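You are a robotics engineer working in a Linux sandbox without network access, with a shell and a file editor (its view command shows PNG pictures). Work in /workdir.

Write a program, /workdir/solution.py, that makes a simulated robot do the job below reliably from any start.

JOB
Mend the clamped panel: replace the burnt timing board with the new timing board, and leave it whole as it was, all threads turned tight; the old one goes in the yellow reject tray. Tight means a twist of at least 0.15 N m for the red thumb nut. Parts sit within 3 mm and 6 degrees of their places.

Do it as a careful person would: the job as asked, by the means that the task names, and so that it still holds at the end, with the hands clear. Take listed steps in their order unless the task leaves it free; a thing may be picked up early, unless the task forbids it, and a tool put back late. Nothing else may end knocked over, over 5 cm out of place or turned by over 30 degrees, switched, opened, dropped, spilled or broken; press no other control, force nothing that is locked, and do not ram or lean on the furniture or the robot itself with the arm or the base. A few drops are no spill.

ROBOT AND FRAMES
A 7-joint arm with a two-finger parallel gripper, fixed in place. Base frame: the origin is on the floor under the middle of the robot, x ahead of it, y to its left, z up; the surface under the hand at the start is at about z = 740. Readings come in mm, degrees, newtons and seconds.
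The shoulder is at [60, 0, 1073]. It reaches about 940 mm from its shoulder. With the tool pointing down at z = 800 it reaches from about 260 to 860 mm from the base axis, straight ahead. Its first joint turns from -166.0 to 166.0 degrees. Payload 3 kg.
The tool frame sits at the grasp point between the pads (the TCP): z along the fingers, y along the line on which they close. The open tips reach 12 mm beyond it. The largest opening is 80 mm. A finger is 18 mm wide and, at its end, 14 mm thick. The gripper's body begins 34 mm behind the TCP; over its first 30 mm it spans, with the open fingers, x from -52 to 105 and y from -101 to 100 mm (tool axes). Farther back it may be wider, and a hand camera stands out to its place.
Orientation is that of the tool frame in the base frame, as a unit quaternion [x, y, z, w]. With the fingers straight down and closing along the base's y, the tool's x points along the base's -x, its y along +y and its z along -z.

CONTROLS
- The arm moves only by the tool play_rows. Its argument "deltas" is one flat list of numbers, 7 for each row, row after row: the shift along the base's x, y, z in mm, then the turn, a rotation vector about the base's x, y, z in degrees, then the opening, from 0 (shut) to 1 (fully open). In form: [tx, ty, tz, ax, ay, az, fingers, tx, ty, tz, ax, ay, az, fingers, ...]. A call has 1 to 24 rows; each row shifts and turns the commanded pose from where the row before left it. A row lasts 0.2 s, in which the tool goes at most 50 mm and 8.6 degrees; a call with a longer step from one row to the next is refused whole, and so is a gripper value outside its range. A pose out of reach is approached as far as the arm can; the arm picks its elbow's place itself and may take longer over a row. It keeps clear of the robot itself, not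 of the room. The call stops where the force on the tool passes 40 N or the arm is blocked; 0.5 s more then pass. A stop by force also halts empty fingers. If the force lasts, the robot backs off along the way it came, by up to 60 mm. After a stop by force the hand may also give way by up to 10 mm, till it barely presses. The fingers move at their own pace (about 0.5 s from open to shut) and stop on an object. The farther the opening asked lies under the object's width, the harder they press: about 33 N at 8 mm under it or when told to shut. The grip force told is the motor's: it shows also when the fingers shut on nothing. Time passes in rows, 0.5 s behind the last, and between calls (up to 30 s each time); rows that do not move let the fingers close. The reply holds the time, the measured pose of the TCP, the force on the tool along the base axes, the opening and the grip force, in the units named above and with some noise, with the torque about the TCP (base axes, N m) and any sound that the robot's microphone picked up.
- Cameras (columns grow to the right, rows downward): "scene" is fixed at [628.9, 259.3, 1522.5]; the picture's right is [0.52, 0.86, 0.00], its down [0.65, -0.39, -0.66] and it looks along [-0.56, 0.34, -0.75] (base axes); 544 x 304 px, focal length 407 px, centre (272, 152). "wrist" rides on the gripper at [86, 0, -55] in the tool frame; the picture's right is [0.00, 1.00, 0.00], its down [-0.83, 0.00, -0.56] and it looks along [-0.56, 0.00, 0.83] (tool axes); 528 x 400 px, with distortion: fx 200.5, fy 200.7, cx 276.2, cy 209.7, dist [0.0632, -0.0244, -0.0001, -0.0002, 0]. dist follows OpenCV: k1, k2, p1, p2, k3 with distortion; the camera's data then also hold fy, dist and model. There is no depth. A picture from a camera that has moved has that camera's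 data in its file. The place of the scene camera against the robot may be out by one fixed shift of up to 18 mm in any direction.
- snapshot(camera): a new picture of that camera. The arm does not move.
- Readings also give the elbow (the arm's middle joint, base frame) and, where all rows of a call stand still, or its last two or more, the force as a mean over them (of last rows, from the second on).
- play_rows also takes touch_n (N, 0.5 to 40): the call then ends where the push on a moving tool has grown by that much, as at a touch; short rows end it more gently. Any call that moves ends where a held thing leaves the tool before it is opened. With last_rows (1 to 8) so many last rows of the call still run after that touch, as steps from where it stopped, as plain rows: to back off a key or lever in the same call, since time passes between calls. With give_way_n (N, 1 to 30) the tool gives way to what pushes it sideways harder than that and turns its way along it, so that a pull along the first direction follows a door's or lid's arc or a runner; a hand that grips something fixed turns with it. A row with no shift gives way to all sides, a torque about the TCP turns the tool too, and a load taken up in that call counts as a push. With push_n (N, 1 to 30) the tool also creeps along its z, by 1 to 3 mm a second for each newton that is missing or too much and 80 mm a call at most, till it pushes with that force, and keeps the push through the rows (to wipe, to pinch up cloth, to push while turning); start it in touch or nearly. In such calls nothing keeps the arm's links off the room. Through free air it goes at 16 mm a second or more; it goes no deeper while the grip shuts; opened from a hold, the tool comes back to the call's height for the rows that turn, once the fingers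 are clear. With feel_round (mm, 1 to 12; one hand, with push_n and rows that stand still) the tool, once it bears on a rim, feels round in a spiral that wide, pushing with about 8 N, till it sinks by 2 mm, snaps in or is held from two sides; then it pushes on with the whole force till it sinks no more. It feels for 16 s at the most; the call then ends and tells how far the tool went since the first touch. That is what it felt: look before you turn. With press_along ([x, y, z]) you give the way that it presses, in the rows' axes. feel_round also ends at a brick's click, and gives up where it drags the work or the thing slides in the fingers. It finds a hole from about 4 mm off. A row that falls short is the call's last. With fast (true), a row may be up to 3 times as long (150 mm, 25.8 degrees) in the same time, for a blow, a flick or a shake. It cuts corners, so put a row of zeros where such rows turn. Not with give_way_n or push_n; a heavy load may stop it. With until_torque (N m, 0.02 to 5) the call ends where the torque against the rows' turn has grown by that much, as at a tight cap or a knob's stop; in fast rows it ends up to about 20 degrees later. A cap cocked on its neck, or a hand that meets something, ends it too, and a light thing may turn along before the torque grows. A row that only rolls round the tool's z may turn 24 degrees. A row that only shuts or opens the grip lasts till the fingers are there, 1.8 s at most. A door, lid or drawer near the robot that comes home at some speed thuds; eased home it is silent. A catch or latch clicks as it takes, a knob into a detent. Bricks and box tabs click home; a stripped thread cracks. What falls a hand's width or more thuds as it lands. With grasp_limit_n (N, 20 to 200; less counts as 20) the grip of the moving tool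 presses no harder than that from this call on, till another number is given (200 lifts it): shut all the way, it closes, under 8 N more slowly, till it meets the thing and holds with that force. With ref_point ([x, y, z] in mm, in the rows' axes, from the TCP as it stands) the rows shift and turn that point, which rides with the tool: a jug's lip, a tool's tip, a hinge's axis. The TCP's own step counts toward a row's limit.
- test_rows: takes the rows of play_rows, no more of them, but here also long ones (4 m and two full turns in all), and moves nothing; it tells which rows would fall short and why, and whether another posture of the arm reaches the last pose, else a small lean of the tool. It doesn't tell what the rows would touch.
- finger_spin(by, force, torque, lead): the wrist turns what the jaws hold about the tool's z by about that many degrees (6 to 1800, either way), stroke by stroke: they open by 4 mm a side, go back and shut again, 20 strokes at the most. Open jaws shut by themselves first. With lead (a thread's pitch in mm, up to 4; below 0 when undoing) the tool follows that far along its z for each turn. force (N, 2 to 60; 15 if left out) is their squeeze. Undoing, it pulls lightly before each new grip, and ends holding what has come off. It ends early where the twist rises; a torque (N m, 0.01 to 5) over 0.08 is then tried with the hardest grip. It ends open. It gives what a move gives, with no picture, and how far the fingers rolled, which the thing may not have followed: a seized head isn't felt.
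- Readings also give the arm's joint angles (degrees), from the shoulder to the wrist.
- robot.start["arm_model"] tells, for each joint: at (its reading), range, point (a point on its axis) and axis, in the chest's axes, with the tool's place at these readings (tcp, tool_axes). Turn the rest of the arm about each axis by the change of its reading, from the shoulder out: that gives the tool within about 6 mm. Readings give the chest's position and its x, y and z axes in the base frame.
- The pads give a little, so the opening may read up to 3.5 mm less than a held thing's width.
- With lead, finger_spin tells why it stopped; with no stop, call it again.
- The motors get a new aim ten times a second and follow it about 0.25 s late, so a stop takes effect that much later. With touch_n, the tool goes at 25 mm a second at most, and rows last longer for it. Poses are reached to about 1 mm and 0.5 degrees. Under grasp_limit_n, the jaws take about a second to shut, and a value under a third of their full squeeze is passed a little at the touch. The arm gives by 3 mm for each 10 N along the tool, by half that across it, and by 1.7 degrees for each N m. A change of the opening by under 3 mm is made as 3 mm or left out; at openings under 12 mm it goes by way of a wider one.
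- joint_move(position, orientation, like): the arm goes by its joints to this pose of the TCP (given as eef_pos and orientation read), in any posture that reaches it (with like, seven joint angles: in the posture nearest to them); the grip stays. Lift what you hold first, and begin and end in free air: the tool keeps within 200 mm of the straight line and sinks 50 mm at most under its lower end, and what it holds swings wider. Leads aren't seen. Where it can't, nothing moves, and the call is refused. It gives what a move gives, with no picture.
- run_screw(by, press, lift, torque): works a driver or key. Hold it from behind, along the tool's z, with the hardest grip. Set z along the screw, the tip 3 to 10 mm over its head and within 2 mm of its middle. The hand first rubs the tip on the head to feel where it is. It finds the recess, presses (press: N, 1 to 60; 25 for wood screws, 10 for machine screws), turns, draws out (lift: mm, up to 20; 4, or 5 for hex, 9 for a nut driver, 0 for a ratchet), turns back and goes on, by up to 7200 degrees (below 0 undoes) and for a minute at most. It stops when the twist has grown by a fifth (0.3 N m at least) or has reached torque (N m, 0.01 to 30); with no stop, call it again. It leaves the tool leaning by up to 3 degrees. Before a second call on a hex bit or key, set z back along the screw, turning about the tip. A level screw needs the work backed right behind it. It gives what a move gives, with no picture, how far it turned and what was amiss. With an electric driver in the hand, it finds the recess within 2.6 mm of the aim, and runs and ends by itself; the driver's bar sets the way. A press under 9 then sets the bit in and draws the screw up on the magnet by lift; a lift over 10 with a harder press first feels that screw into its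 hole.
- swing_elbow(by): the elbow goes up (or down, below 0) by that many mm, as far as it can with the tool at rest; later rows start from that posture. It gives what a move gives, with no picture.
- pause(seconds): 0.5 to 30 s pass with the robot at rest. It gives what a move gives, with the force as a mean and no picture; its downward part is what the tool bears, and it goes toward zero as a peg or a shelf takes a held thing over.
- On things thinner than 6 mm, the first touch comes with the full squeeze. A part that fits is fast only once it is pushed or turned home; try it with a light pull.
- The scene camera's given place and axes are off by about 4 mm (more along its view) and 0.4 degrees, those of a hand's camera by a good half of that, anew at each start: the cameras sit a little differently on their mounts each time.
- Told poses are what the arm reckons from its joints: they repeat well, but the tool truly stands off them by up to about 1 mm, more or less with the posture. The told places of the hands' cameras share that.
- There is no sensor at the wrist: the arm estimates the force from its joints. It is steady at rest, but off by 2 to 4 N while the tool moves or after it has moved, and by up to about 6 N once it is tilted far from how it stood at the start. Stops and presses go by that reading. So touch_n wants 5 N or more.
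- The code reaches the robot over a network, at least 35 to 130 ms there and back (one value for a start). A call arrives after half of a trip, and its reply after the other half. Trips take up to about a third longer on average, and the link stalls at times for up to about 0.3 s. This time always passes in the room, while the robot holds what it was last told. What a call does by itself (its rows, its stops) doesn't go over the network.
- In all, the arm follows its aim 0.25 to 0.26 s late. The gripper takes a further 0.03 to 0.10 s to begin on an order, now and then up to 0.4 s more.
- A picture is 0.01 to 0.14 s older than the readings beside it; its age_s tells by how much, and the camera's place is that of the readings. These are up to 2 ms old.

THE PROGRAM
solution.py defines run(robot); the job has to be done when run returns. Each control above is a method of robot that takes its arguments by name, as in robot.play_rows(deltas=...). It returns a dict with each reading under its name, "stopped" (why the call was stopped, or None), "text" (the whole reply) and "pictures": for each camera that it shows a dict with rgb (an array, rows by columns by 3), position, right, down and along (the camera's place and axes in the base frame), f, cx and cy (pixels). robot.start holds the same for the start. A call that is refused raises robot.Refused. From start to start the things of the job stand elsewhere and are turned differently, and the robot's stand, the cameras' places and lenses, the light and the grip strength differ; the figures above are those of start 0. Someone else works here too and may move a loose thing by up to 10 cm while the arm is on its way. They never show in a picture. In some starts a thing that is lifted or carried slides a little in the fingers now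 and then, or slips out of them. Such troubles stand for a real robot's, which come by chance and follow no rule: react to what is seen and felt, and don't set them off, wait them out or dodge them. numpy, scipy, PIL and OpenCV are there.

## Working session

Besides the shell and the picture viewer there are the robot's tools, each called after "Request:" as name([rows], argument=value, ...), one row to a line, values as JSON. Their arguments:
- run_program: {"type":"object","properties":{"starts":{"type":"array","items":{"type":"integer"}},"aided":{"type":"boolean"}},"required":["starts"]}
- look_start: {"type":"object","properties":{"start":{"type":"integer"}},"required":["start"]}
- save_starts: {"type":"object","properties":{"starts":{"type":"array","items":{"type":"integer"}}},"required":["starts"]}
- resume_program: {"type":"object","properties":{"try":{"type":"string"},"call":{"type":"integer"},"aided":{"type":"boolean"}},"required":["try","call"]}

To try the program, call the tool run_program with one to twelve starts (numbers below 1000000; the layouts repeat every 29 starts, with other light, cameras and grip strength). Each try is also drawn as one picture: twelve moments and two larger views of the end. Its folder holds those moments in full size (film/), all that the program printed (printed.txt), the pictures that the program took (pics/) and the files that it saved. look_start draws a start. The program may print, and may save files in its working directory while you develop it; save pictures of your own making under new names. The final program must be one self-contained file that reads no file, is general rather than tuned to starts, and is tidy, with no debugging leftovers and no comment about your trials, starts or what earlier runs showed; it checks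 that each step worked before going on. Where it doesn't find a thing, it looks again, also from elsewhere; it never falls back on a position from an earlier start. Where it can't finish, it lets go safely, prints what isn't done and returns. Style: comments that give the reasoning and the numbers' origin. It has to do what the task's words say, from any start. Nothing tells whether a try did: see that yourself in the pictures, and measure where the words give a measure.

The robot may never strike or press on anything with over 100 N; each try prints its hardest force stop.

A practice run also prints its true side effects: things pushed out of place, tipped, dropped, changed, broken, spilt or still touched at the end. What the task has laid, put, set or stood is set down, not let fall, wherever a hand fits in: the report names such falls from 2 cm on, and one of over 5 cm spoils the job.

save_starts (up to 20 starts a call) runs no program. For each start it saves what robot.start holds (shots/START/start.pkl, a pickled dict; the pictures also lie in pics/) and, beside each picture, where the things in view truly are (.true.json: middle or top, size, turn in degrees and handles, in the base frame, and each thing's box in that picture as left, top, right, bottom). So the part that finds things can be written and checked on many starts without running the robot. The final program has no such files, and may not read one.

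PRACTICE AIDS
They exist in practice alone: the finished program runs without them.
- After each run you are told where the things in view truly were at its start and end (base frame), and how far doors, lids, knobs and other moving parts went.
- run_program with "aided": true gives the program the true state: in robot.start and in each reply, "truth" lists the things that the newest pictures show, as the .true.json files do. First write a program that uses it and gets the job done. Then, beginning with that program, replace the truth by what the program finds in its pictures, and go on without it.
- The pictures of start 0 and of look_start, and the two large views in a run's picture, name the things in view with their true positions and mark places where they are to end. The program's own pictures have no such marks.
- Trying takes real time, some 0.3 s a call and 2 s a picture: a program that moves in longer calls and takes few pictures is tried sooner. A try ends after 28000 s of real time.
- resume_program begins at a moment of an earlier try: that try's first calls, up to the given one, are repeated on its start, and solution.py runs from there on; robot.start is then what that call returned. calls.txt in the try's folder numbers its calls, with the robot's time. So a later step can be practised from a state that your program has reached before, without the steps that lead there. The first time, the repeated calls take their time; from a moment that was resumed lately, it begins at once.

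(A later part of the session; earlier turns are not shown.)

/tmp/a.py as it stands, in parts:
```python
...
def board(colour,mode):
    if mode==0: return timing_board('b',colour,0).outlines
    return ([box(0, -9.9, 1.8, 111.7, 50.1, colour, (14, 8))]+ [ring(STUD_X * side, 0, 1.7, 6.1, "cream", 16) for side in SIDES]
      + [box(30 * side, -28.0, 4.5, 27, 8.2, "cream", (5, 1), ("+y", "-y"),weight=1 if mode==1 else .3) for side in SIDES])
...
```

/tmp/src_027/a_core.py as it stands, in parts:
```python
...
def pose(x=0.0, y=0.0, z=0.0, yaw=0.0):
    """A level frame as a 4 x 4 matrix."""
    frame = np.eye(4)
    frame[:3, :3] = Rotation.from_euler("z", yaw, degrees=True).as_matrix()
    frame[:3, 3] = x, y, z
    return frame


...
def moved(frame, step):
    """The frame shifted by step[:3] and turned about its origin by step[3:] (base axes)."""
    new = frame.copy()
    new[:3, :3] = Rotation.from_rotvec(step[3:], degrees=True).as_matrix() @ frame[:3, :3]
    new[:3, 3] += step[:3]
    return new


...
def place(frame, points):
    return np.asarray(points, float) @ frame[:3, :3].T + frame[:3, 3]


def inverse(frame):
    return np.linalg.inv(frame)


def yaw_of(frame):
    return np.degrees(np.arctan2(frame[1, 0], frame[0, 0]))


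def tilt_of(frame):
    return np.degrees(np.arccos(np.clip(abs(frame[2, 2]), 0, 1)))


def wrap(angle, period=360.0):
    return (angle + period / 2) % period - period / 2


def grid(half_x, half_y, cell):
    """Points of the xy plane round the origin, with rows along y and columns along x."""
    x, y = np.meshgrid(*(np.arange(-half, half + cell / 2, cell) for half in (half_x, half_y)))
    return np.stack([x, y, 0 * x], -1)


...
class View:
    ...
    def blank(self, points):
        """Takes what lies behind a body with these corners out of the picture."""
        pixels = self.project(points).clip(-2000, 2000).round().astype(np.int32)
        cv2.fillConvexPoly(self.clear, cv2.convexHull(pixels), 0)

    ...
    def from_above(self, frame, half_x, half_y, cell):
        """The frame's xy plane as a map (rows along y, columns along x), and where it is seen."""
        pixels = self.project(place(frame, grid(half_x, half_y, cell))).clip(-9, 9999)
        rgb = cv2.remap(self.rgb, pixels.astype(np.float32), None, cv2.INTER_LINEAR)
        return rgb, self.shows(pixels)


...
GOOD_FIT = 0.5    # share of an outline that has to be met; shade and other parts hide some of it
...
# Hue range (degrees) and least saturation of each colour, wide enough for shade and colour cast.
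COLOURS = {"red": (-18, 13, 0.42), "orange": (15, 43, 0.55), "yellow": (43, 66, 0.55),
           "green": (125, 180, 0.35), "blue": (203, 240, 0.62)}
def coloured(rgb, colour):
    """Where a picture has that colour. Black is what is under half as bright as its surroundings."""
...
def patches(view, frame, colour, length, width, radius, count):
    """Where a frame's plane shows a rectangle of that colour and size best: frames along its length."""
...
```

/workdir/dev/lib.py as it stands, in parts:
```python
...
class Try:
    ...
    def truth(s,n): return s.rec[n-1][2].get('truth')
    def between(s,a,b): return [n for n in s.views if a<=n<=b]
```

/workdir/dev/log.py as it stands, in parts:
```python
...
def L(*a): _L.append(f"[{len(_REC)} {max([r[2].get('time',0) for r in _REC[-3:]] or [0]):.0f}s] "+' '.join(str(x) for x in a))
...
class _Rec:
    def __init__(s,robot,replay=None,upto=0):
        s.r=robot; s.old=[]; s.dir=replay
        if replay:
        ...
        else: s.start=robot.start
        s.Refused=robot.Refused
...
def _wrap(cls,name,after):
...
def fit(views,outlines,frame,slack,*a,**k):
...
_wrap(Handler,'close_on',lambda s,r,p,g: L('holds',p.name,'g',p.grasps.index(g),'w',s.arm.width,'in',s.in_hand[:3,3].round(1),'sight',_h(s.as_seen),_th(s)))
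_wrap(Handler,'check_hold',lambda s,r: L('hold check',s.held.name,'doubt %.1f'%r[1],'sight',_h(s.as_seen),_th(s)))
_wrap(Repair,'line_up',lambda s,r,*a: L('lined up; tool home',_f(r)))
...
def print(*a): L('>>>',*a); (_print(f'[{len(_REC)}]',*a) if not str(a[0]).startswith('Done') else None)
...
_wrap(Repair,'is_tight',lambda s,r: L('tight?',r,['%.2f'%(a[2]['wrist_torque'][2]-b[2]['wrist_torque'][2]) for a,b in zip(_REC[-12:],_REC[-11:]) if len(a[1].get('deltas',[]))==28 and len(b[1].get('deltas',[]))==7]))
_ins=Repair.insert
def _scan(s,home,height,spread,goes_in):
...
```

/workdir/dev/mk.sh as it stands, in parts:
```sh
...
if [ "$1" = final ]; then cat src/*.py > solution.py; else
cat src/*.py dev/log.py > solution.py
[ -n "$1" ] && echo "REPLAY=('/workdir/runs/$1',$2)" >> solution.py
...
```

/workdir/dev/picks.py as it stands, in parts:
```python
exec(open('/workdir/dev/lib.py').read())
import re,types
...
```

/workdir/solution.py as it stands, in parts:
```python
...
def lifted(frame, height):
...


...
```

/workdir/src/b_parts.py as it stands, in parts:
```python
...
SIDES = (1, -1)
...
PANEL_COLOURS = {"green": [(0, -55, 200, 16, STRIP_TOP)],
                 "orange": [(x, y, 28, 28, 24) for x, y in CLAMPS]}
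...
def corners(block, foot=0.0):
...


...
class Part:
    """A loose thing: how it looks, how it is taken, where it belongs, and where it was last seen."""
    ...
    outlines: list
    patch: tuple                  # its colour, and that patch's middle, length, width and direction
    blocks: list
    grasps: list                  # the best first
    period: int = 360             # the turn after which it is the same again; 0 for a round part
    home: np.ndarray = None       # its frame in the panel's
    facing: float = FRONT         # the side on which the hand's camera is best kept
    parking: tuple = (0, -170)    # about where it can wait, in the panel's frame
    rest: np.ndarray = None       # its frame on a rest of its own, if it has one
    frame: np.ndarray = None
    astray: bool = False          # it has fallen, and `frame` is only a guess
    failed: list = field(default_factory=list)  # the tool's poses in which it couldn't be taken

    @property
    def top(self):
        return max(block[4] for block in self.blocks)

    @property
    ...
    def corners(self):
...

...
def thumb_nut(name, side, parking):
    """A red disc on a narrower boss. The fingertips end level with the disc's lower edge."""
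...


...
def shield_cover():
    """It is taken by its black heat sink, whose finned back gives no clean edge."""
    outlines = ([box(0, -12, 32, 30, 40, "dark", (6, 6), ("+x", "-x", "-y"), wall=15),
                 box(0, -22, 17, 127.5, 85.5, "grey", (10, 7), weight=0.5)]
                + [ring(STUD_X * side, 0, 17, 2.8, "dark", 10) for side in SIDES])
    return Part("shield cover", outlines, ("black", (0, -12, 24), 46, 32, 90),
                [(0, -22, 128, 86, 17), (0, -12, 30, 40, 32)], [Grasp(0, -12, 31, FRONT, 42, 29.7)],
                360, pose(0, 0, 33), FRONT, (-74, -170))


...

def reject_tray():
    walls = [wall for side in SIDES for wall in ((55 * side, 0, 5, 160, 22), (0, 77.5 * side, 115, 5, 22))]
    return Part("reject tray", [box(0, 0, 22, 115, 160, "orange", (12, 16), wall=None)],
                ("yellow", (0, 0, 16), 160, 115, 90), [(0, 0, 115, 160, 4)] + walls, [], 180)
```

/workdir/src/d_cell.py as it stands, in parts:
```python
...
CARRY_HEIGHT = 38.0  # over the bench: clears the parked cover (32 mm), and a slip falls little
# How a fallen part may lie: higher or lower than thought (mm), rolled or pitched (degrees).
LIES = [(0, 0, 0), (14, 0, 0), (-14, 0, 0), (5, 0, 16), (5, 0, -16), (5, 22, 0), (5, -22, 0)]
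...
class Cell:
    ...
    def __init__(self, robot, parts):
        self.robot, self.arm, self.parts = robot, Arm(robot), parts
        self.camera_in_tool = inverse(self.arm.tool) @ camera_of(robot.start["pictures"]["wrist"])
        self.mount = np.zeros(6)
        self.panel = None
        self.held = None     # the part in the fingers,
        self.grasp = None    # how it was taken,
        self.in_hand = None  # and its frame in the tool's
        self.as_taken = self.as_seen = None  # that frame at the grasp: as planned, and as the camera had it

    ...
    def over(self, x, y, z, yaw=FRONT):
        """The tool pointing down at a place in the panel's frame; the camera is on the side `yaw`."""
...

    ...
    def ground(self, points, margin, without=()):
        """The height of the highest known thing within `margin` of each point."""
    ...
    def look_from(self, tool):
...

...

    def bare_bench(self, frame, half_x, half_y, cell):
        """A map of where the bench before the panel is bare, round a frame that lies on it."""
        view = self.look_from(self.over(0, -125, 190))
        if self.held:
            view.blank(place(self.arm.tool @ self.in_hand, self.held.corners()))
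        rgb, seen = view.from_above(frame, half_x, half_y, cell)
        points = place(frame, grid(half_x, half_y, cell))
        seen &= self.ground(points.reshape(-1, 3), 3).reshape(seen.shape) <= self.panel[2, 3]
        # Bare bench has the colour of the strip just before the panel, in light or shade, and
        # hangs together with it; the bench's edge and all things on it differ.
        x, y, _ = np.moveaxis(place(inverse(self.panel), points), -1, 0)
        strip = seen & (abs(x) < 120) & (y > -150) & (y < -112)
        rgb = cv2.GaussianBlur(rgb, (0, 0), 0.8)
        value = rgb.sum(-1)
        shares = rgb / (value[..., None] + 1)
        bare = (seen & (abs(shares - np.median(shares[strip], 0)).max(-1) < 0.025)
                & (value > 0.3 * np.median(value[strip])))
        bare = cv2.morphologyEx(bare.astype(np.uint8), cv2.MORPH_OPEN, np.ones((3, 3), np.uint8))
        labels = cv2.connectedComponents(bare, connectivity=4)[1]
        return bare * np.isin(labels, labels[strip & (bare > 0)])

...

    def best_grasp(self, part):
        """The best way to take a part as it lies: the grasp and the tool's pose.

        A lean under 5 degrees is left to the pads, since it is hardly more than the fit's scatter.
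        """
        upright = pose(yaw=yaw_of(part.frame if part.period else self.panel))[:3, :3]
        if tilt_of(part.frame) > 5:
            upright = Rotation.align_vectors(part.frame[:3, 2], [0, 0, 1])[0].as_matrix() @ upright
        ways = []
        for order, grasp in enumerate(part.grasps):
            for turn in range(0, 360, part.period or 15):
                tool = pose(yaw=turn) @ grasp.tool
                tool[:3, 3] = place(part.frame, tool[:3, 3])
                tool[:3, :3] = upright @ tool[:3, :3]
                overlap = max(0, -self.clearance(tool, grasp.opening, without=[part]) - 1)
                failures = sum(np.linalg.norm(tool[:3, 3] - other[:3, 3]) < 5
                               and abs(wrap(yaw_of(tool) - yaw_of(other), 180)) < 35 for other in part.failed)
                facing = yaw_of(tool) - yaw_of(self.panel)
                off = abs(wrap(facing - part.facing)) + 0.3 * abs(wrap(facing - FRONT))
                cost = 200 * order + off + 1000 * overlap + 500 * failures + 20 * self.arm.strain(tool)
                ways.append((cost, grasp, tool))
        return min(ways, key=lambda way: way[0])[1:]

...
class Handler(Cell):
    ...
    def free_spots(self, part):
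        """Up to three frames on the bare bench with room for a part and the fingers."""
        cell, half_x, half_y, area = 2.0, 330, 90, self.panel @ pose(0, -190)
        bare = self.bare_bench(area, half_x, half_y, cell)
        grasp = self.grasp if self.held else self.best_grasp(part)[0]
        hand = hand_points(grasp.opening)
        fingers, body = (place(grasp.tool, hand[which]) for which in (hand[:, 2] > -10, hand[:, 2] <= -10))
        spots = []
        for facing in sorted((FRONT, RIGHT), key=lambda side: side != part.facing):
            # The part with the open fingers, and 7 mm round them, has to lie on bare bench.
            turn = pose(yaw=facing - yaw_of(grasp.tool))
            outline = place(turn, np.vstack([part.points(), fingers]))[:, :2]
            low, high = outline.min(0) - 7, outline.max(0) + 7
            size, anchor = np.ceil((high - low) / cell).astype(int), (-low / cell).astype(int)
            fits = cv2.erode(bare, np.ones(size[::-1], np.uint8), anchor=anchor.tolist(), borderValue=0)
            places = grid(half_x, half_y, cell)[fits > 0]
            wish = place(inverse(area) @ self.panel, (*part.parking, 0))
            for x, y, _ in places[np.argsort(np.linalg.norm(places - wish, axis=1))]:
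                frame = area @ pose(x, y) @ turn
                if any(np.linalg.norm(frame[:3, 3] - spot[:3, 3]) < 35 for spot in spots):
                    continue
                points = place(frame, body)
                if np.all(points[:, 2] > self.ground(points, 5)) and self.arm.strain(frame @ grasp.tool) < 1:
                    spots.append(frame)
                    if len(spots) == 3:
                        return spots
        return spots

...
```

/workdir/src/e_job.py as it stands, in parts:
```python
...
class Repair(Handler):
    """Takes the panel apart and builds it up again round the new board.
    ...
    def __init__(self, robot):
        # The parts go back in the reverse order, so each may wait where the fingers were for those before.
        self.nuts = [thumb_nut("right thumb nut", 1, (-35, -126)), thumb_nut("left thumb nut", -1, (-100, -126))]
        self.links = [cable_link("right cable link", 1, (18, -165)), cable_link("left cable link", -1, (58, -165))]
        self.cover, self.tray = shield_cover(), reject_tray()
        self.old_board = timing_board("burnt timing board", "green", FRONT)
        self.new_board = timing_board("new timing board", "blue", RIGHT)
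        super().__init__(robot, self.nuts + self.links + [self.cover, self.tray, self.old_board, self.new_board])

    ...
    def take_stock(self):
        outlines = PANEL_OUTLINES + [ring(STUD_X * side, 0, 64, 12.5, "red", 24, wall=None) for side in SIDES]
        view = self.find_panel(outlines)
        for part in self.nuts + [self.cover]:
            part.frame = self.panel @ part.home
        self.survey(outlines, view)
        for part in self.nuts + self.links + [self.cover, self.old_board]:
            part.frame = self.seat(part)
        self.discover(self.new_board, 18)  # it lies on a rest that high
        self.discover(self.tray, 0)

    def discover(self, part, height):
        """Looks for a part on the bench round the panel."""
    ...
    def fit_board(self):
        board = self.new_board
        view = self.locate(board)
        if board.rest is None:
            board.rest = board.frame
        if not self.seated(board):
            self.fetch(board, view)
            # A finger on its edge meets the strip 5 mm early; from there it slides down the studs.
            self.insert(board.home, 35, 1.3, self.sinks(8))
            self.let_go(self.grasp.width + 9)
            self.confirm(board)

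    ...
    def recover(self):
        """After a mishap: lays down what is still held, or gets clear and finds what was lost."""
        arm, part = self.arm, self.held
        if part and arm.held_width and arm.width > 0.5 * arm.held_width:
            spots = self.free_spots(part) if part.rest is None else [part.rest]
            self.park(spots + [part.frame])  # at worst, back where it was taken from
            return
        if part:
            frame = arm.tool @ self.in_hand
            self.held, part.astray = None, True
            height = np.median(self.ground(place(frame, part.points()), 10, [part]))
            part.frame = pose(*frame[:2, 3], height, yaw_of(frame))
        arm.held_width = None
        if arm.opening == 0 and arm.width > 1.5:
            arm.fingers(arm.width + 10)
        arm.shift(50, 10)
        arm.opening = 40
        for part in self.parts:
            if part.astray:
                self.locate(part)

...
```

```bash
cd /workdir && python - <<'EOF'
def sub(f,a,b,n=1):
    s=open(f).read(); assert s.count(a)>=1,(f,a); open(f,'w').write(s.replace(a,b) if n==0 else s.replace(a,b,n))
b='src/b_parts.py'; d='src/d_cell.py'; e='src/e_job.py'
s=open(d).read()
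i=s.index('    def bare_bench('); j=s.index('    def best_grasp(')
s=s[:i]+'''    def map_bench(self):
        """Looks where the bench before the panel is bare. What is hidden stays as it was last seen."""
        view = self.look_from(self.over(0, -125, 190))
        for part in self.parts:
            view.blank(place(self.frame_of(part), part.corners()))
        area = self.panel @ pose(*AREA_MIDDLE)
        rgb, seen = view.from_above(area, *AREA)
        points = place(area, grid(*AREA)).reshape(-1, 3)
        seen &= self.ground(points, 3).reshape(seen.shape) <= self.panel[2, 3]
        seen = cv2.erode(seen.astype(np.uint8), np.ones((5, 5), np.uint8)) > 0
        # Bare bench has the colour of the strip just before the panel, in light or shade, and
        # hangs together with it; the bench's edge and all things on it differ.
        x, y, _ = np.moveaxis(grid(*AREA) + AREA_MIDDLE, -1, 0)
        strip = (abs(x) < 120) & (y > -150) & (y < -100)
        if self.bare is None:
            self.bare = strip
        sample = seen & self.bare
        if not sample.any():
            return
        rgb = cv2.GaussianBlur(rgb, (0, 0), 0.8)
        value = rgb.sum(-1)
        shares = rgb / (value[..., None] + 1)
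        bare = ((abs(shares - np.median(shares[sample], 0)).max(-1) < 0.025)
                & (value > 0.3 * np.median(value[sample])))
        bare = np.where(seen, bare, self.bare).astype(np.uint8)
        bare = cv2.morphologyEx(bare, cv2.MORPH_OPEN, np.ones((3, 3), np.uint8))
        labels = cv2.connectedComponents(bare, connectivity=4)[1]
        self.bare = (bare > 0) & np.isin(labels, labels[strip])

    # ------------------------------------------------------------ loose parts

    def frame_of(self, part):
        return self.arm.tool @ self.in_hand if part is self.held else part.frame

    def without_lookalikes(self, view, part):
        """The picture with all other known things of the part's colour blanked."""
        colour, search = part.patch[0], copy.copy(view)
        search.clear = view.clear.copy()
        for other in self.parts:
            if other is not part and other.frame is not None and other.patch[0] == colour:
                search.blank(place(other.frame, other.corners()))
        for block in PANEL_COLOURS.get(colour, []):
            search.blank(place(self.panel, corners(block, block[4] - 8)))
        return search

    def candidates(self, search, part, radius):
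        """Level frames at which the picture has a patch of the part's colour and size."""
        colour, middle, length, width, direction = part.patch
        for patch in patches(search, pose(*place(part.frame, middle)), colour, length, width, radius, 3):
            for turn in (0, 90, 180, 270)[:part.period // 90 or 1]:
                if turn % 180 == 0 or length < 1.5 * width:
                    yield patch @ pose(yaw=turn - direction) @ pose(*-np.array(middle))

    def colour_share(self, view, search, part, frame):
        """How much of a part in that frame has its colour, of what the picture shows of it."""
        colour, middle, length, width, direction = part.patch
        plane = frame @ pose(*middle, direction)
        rgb, own = search.from_above(plane, length, length, 1.0)
        inside = np.all(abs(grid(length, length, 1.0)[..., :2]) < (length / 2, width / 2), -1)
        inside &= view.from_above(plane, length, length, 1.0)[1]
        return np.sum(coloured(rgb, colour) & own & inside) / (inside.sum() + 1)

    def recognise(self, view, part, radius):
        """Finds a part in one picture, at its last known place or within `radius` of it.
        Edges alone can be another thing's, so what lies within them has to have the part's colour."""
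        if self.held and self.held is not part:
            view.blank(place(self.frame_of(self.held), self.held.corners()))
        search = self.without_lookalikes(view, part)
        for guess in [part.frame] + ([] if part.home is None else [self.panel @ part.home]):
            frame, share, _ = fit([view], part.outlines, guess, (4, 4, 1.5, 0.7, 0.7, 5))
            if (share > GOOD_FIT + 0.05 and np.linalg.norm(between(guess, frame)[:3]) < 6
                    and self.colour_share(view, search, part, frame) > OWN_COLOUR):
                return frame
        fits = []
        for guess in self.candidates(search, part, radius):
            middle = place(guess, part.patch[1])
            sight = (view.camera[:3, 3] - middle) / (view.camera[2, 3] - middle[2])
            for rise, roll, pitch in LIES:
                lean = moved(np.eye(4), [0, 0, 0, roll, pitch, 0])
                start = pose(*middle + rise * sight, yaw_of(guess)) @ lean @ pose(*-np.array(part.patch[1]))
                frame, share, _ = fit([view], part.outlines, start, (8, 8, 8, 8, 8, 10), (9, 6, 4, 2.5))
                if share > GOOD_FIT and self.colour_share(view, search, part, frame) > OWN_COLOUR:
                    fits.append((frame, share))
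                if share > 0.8 or (share < 0.2 and rise == roll == pitch == 0):
                    break
        # A lean can soak up a poor edge, so it has to earn its place: a hundredth for each degree.
        return max(fits, key=lambda found: found[1] - 0.01 * tilt_of(found[0]), default=[None])[0]

'''+s[j:]
open(d,'w').write(s)
sub(d,'''# How a fallen part may lie''','''OWN_COLOUR = 0.3
AREA_MIDDLE, AREA = (0, -190, 0), (330, 90, 2.0)  # the bench before the panel: half sizes and the map's cell
# How a fallen part may lie''')
sub(d,'''        self.panel = None
''','''        self.panel = None
        self.bare = None     # a map of where the bench is bare
''')
sub(d,'''        cell, half_x, half_y, area = 2.0, 330, 90, self.panel @ pose(0, -190)
        bare = self.bare_bench(area, half_x, half_y, cell)
''','''        self.map_bench()
        area, cells, cell = self.panel @ pose(*AREA_MIDDLE), grid(*AREA), AREA[2]
        heights = self.ground(place(area, cells).reshape(-1, 3), 3, [part]).reshape(self.bare.shape)
        bare = np.uint8(self.bare & (heights <= self.panel[2, 3]))
''')
sub(d,'''            places = grid(half_x, half_y, cell)[fits > 0]
            wish = place(inverse(area) @ self.panel, (*part.parking, 0))
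''','''            places = cells[fits > 0]
            wish = np.subtract((*part.parking, 0), AREA_MIDDLE)
''')
sub(d,'self.ground(points, 5))','self.ground(points, 5, [part]))')
sub(b,'FRONT, (-74, -170))','FRONT, (-74, -134))')
sub(e,'''        # The parts go back in the reverse order, so each may wait where the fingers were for those before.
        self.nuts = [thumb_nut("right thumb nut", 1, (-35, -126)), thumb_nut("left thumb nut", -1, (-100, -126))]''','''        # The small parts wait off the large parts' ways, so that nothing can fall on them.
        self.nuts = [thumb_nut("right thumb nut", 1, (-40, -226)), thumb_nut("left thumb nut", -1, (-100, -226))]''')
EOF
dev/mk.sh; cat > /tmp/t5.py <<'EOF'
exec(open('/workdir/dev/lib.py').read())
import re,types
from collections import defaultdict
R=defaultdict(list)
for d in sorted(glob.glob('/workdir/runs/0[23][478]_*/log.txt')):
    name=d.split('/')[-2]
    if name[:3] not in('027','028','034'): continue
    t=Try(name); job=Repair(types.SimpleNamespace(start=t.start)); P={p.name:p for p in job.parts}
    for l in open(d):
        m=re.match(r'\[(\d+) \d+s\] (located|hold check) (.*?) (\[|doubt)',l)
        if not m: continue
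        n=int(m[1]); V=t.views[n]; job.panel=V['panel']
        for q in job.parts: q.frame=V['parts'][q.name]
        p=P[m[3]]; v=t.view(n); k=p.name.replace('left ','').replace('right ','')
        if m[2]=='hold check':
            if 'burnt' not in p.name: continue
            v.blank(place(p.frame,p.corners())); p=job.tray; k='tray under board'
        R[k].append((round(job.colour_share(v,job.without_lookalikes(v,p),p,p.frame),2),name[1:3]+'/'+name[9:],n))
for k,v in R.items(): v.sort(); print(k,len(v),'median',v[len(v)//2][0],*['%.2f(%s:%d)'%x for x in v[:(16 if 'link' in k else 4)]])
EOF
python /tmp/t5.py
```

```text
shield cover 85 median 0.95 0.91(34/63:193) 0.92(28/33:177) 0.93(27/12:313) 0.93(27/17:314)
cable link 179 median 0.99 0.00(34/61:369) 0.00(34/61:371) 0.00(34/61:386) 0.00(34/61:388) 0.00(34/61:405) 0.00(34/61:418) 0.00(34/61:420) 0.00(34/61:438) 0.00(34/61:454) 0.01(34/61:436) 0.12(34/65:230) 0.13(34/65:308) 0.80(34/65:314) 0.89(34/60:314) 0.94(34/60:275) 0.95(28/43:302)
reject tray 29 median 0.87 0.20(27/8:221) 0.56(34/61:257) 0.59(34/61:277) 0.66(27/19:225)
burnt timing board 56 median 0.43 0.38(27/11:240) 0.38(27/12:238) 0.38(27/29:237) 0.38(28/11:241)
tray under board 25 median 0.92 0.03(27/8:234) 0.46(34/61:292) 0.71(27/19:239) 0.74(27/29:231)
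new timing board 61 median 0.6 0.55(27/11:242) 0.55(27/8:242) 0.55(28/11:243) 0.56(34/61:316)
thumb nut 65 median 0.81 0.72(28/39:353) 0.72(34/67:365) 0.74(34/59:98) 0.78(28/42:327)
```

```bash
cd /workdir && cat > /tmp/t6.py <<'EOF'
exec(open('/workdir/dev/lib.py').read())
import re,types
from collections import defaultdict
R=defaultdict(list); crops=[]
for d in sorted(glob.glob('/workdir/runs/0[123][4678]_*/log.txt')):
    name=d.split('/')[-2]
    if name[:3] not in('016','017','027','028','034'): continue
    t=Try(name); job=Repair(types.SimpleNamespace(start=t.start)); P={p.name:p for p in job.parts}; done=set()
    for l in open(d):
        m=re.match(r'\[(\d+) \d+s\] (located) (.*?) (\[|doubt)',l)
        if not m or 'cover' in m[3]: continue
        n=int(m[1]); V=t.views[n]; p=P[m[3]]; k=p.patch[0]
        if k in done: continue
        done.add(k); v=t.view(n); _,mid,L,W,dr=p.patch
        rgb,seen=v.from_above(V['parts'][p.name]@pose(*mid,dr),L*.4,W*.4,1.0)
        h,s,val=cv2.split(cv2.cvtColor(cv2.GaussianBlur(rgb,(0,0),.7),cv2.COLOR_RGB2HSV)); ok=seen&(s>=np.percentile(s[seen],50))
        R[k].append((round(float(np.median(wrap(h[ok]) if k=='red' else h[ok]))),round(float(np.median(s[ok])),2),int(np.median(val[ok])),name[9:]))
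        if name=='027_start8' and k=='yellow' or name=='027_start19' and k=='yellow': crops.append(v.rgb)
for k,v in R.items():
    v.sort(); print(k,COLOURS[k],len(v),'hue',v[:3],v[len(v)//2][0],v[-3:],'| sat',sorted(x[1] for x in v)[:3],'| val',min(x[2] for x in v),max(x[2] for x in v))
cv2.imwrite('/workdir/pics/m.png',np.hstack(crops)[...,::-1].astype(np.uint8))
EOF
python /tmp/t6.py
```

```text
orange (15, 43, 0.55) 38 hue [(29, 0.89, 153, '8'), (30, 0.85, 183, '67'), (30, 0.87, 155, '12')] 31 [(33, 0.89, 110, '42'), (33, 0.89, 113, '42'), (35, 0.85, 123, '43')] | sat [0.85, 0.85, 0.85] | val 102 183
yellow (43, 66, 0.55) 34 hue [(42, 0.89, 159, '8'), (44, 0.87, 222, '67'), (44, 0.9, 127, '11')] 46 [(49, 0.9, 112, '42'), (49, 0.9, 117, '60'), (53, 0.86, 149, '43')] | sat [0.86, 0.87, 0.87] | val 107 222
green (125, 180, 0.35) 34 hue [(150, 0.77, 47, '29'), (152, 0.7, 70, '8'), (152, 0.72, 55, '61')] 157 [(161, 0.73, 47, '11'), (161, 0.73, 47, '11'), (162, 0.76, 59, '43')] | sat [0.68, 0.69, 0.7] | val 44 80
blue (203, 240, 0.62) 34 hue [(215, 0.87, 92, '61'), (215, 0.88, 80, '39'), (215, 0.89, 63, '29')] 217 [(218, 0.92, 100, '43'), (219, 0.9, 80, '11'), (219, 0.9, 82, '11')] | sat [0.85, 0.86, 0.86] | val 63 131
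red (-18, 13, 0.42) 34 hue [(0, 0.76, 56, '5'), (0, 0.77, 75, '31'), (1, 0.76, 106, '7')] 2 [(3, 0.83, 131, '39'), (3, 0.84, 144, '61'), (3, 0.85, 73, '29')] | sat [0.76, 0.76, 0.76] | val 56 171
```

View /workdir/pics/m.png

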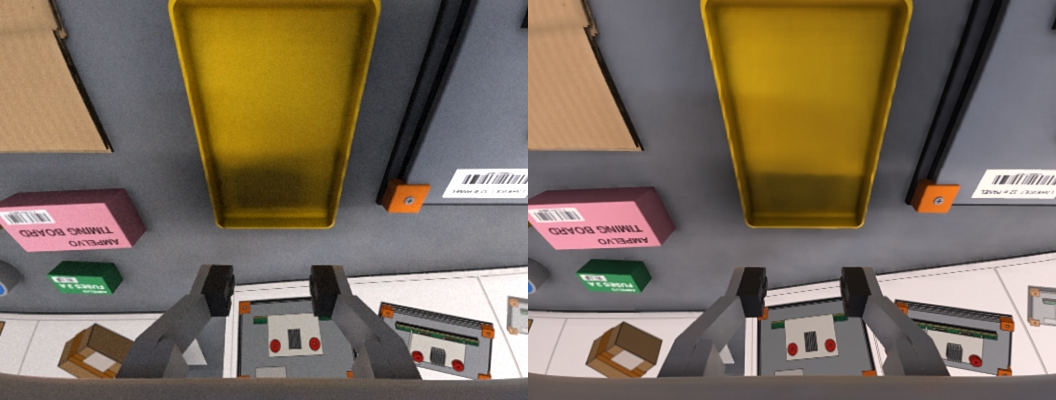

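```bash
cd /workdir && python - <<'EOF'
def sub(f,a,b,n=1):
    s=open(f).read(); assert s.count(a)>=1,(f,a); open(f,'w').write(s.replace(a,b) if n==0 else s.replace(a,b,n))
sub('src/a_core.py','"yellow": (43, 66, 0.55)','"yellow": (35, 66, 0.62)')
sub('src/d_cell.py','OWN_COLOUR = 0.3\n','OWN_COLOUR = 0.25    # least share of a part in its colour; the burnt board has only 0.4\n')
sub('dev/log.py',"_ins=Repair.insert","_wrap(Cell,'map_bench',lambda s,r: _VIEWS[len(_REC)].update(map=True))\n_ins=Repair.insert")
EOF
dev/mk.sh; cat > dev/bare.py <<'EOF'
exec(open('/workdir/dev/lib.py').read())
import sys,types,re
out=[]
for name in sys.argv[1:]:
    t=Try(name); job=Repair(types.SimpleNamespace(start=t.start)); job.arm.strain=lambda tool:0; P={p.name:p for p in job.parts}
    for l in open(f'/workdir/runs/{name}/log.txt'):
        m=re.match(r'\[(\d+) \d+s\] spots (.*?) \[',l)
        if not m: continue
        n=int(m[1]); v=t.view(n); d=t.views[n]; job.panel=d['panel']
        for p in job.parts: p.frame=d['parts'][p.name]
        job.look_from=lambda *a: v
        s=job.free_spots(P[m[2]]); print(name[4:],m[2],[np.round((inverse(job.panel)@x)[:2,3]).tolist() for x in s][:2])
    v=t.view(n); area=job.panel@pose(0,-190)
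    rgb,seen=v.from_above(area,330,110,1.0); rgb=((rgb*1.3).clip(0,255)*(0.3+0.7*seen[...,None])).astype(np.uint8)
    m=np.zeros(seen.shape,np.uint8); m[20:201]=cv2.resize(job.bare.astype(np.uint8),(661,181),interpolation=0)
    cv2.drawContours(rgb,cv2.findContours(m,cv2.RETR_LIST,cv2.CHAIN_APPROX_NONE)[0],-1,(0,255,0),1)
    out.append(rgb[::-1,:,::-1])
while len(out)%2: out.append(out[0]*0)
cv2.imwrite('/workdir/pics/m.png',np.vstack([np.hstack(out[i:i+2]) for i in range(0,len(out),2)]))
EOF
python dev/bare.py 034_start62 034_start63 028_start39 028_start16
```

```text
start62 right thumb nut [[-40.0, -226.0], [-66.0, -202.0]]
start62 left thumb nut [[-100.0, -226.0], [-74.0, -202.0]]
start62 shield cover [[-74.0, -170.0], [-38.0, -170.0]]
start62 shield cover [[-74.0, -170.0], [-38.0, -170.0]]
start63 right thumb nut [[-40.0, -226.0], [-64.0, -200.0]]
start63 left thumb nut [[-100.0, -226.0], [-76.0, -200.0]]
start63 shield cover [[-74.0, -170.0], [-38.0, -170.0]]
start63 shield cover [[-74.0, -170.0], [-38.0, -170.0]]
start39 right thumb nut [[-40.0, -226.0], [-64.0, -200.0]]
start39 left thumb nut [[-100.0, -226.0], [-76.0, -200.0]]
start39 shield cover [[-74.0, -170.0], [-38.0, -170.0]]
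start39 right cable link [[18.0, -164.0], [28.0, -198.0]]
start39 left cable link [[58.0, -164.0], [68.0, -198.0]]
start39 left cable link [[58.0, -164.0], [68.0, -198.0]]
start16 right thumb nut [[-40.0, -226.0], [-64.0, -200.0]]
start16 left thumb nut [[-100.0, -226.0], [-74.0, -202.0]]
start16 shield cover [[-74.0, -170.0], [-38.0, -170.0]]
start16 right cable link [[18.0, -164.0], [28.0, -198.0]]
start16 left cable link [[230.0, -166.0], [228.0, -208.0]]
```

View /workdir/pics/m.png

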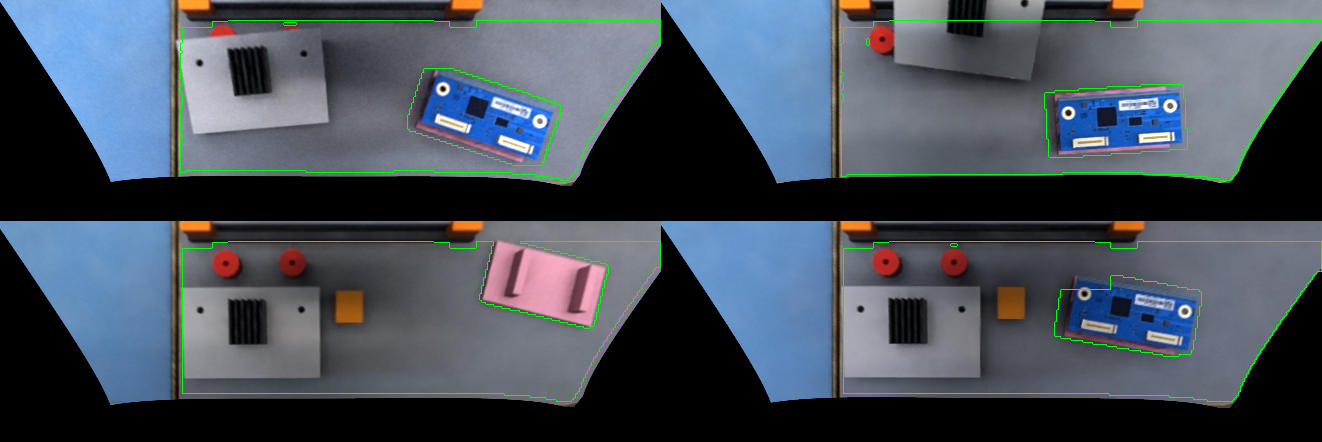

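```bash
cd /workdir && cat > /tmp/t7.py <<'EOF'
exec(open('/workdir/dev/lib.py').read())
t=Try('028_start39'); n=273; v=t.view(n)
x=[q for q in t.truth(n) if 'rest' in q['name']][0]; print(x)
print([q for q in t.truth(20) or [] if 'new tim' in q['name']] or [q for k in t.views for q in t.truth(k) or [] if 'new tim' in q['name']][0])
out=[]
for z in (744,758):
    rgb,_=v.from_above(pose(*x['centre'][:2],z,x['yaw']),80,50,0.25); im=(rgb*1.2).clip(0,255).astype(np.uint8)[::-1,:,::-1].copy()
    for a in range(-80,81,10): cv2.line(im,(320+4*a,190 if a else 0),(320+4*a,210 if a else 400),(0,255,0),1)
    for a in range(-50,51,10): cv2.line(im,(310 if a else 0,200+4*a),(330 if a else 640,200+4*a),(0,255,0),1)
    out.append(im)
cv2.imwrite('/workdir/pics/m.png',np.hstack(out))
EOF
python /tmp/t7.py
```

```text
{'name': 'board rest', 'centre': [339.0, 569.0, 749.0], 'size': [110.0, 60.0, 18.0], 'yaw': -14.0, 'tilt': 0, 'foot_top_z': [740.0, 758.0]}
[{'name': 'new timing board', 'centre': [339.0, 569.0, 761.0], 'size': [112.0, 50.0, 5.0], 'yaw': -14.0, 'tilt': 0, 'foot_top_z': [758.0, 763.0]}]
```

View /workdir/pics/m.png

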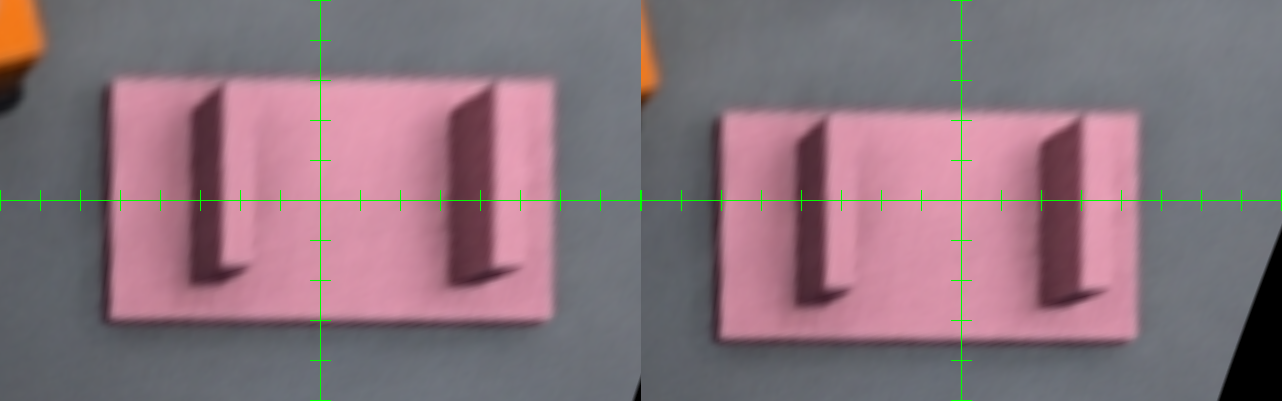

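```bash
cd /workdir && python - <<'EOF'
def sub(f,a,b,n=1):
    s=open(f).read(); assert s.count(a)>=1,(f,a); open(f,'w').write(s.replace(a,b) if n==0 else s.replace(a,b,n))
b='src/b_parts.py'; d='src/d_cell.py'; e='src/e_job.py'
sub(b,'''    rest: np.ndarray = None       # its frame on a rest of its own, if it has one
''','')
sub(b,'''def reject_tray():''','''def board_rest():
    """The new board comes on its two ribs. It is never looked for: it lies under that board."""
    blocks = [(0, -10, 110, 60, 4)] + [(32 * side, -10, 8, 44, 18) for side in SIDES]
    return Part("board rest", [], ("pink", (0, -10, 4), 110, 60, 0), blocks, [])


def reject_tray():''')
sub(e,'''        self.cover, self.tray = shield_cover(), reject_tray()''','''        self.cover, self.tray, self.rest = shield_cover(), reject_tray(), board_rest()''')
sub(e,'''        super().__init__(robot, self.nuts + self.links + [self.cover, self.tray, self.old_board, self.new_board])''',
'''        others = [self.cover, self.tray, self.rest, self.old_board, self.new_board]
        super().__init__(robot, self.nuts + self.links + others)''')
sub(e,'''        self.discover(self.new_board, 18)  # it lies on a rest that high
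''','''        self.discover(self.new_board, self.rest.top)
        self.rest.frame = pose(*self.new_board.frame[:2, 3], self.panel[2, 3], yaw_of(self.new_board.frame))
''')
sub(e,'''        if board.rest is None:
            board.rest = board.frame
''','')
sub(e,'''            spots = self.free_spots(part) if part.rest is None else [part.rest]
''','''            spots = [lifted(self.rest.frame, self.rest.top)] if part is self.new_board else self.free_spots(part)
''')
EOF
cat >> dev/log.py <<'EOF'
CROSS=False
_init=Repair.__init__
def _init2(s,robot):
    _init(s,robot)
    if CROSS and int(np.asarray(robot.start['pictures']['wrist']['rgb'],np.int64).sum())%2:
        L('>>> While CROSS'); f=s.fit_link
        def g(link):
            if len(link.grasps)==2: link.grasps=link.grasps[1:]
            return f(link)
        s.fit_link=g
Repair.__init__=_init2
EOF
dev/mk.sh; echo "DROP=dict(nut=0,link=0,cover=1,board=1); CROSS=True" >> solution.py
```

```text
(no output)
```

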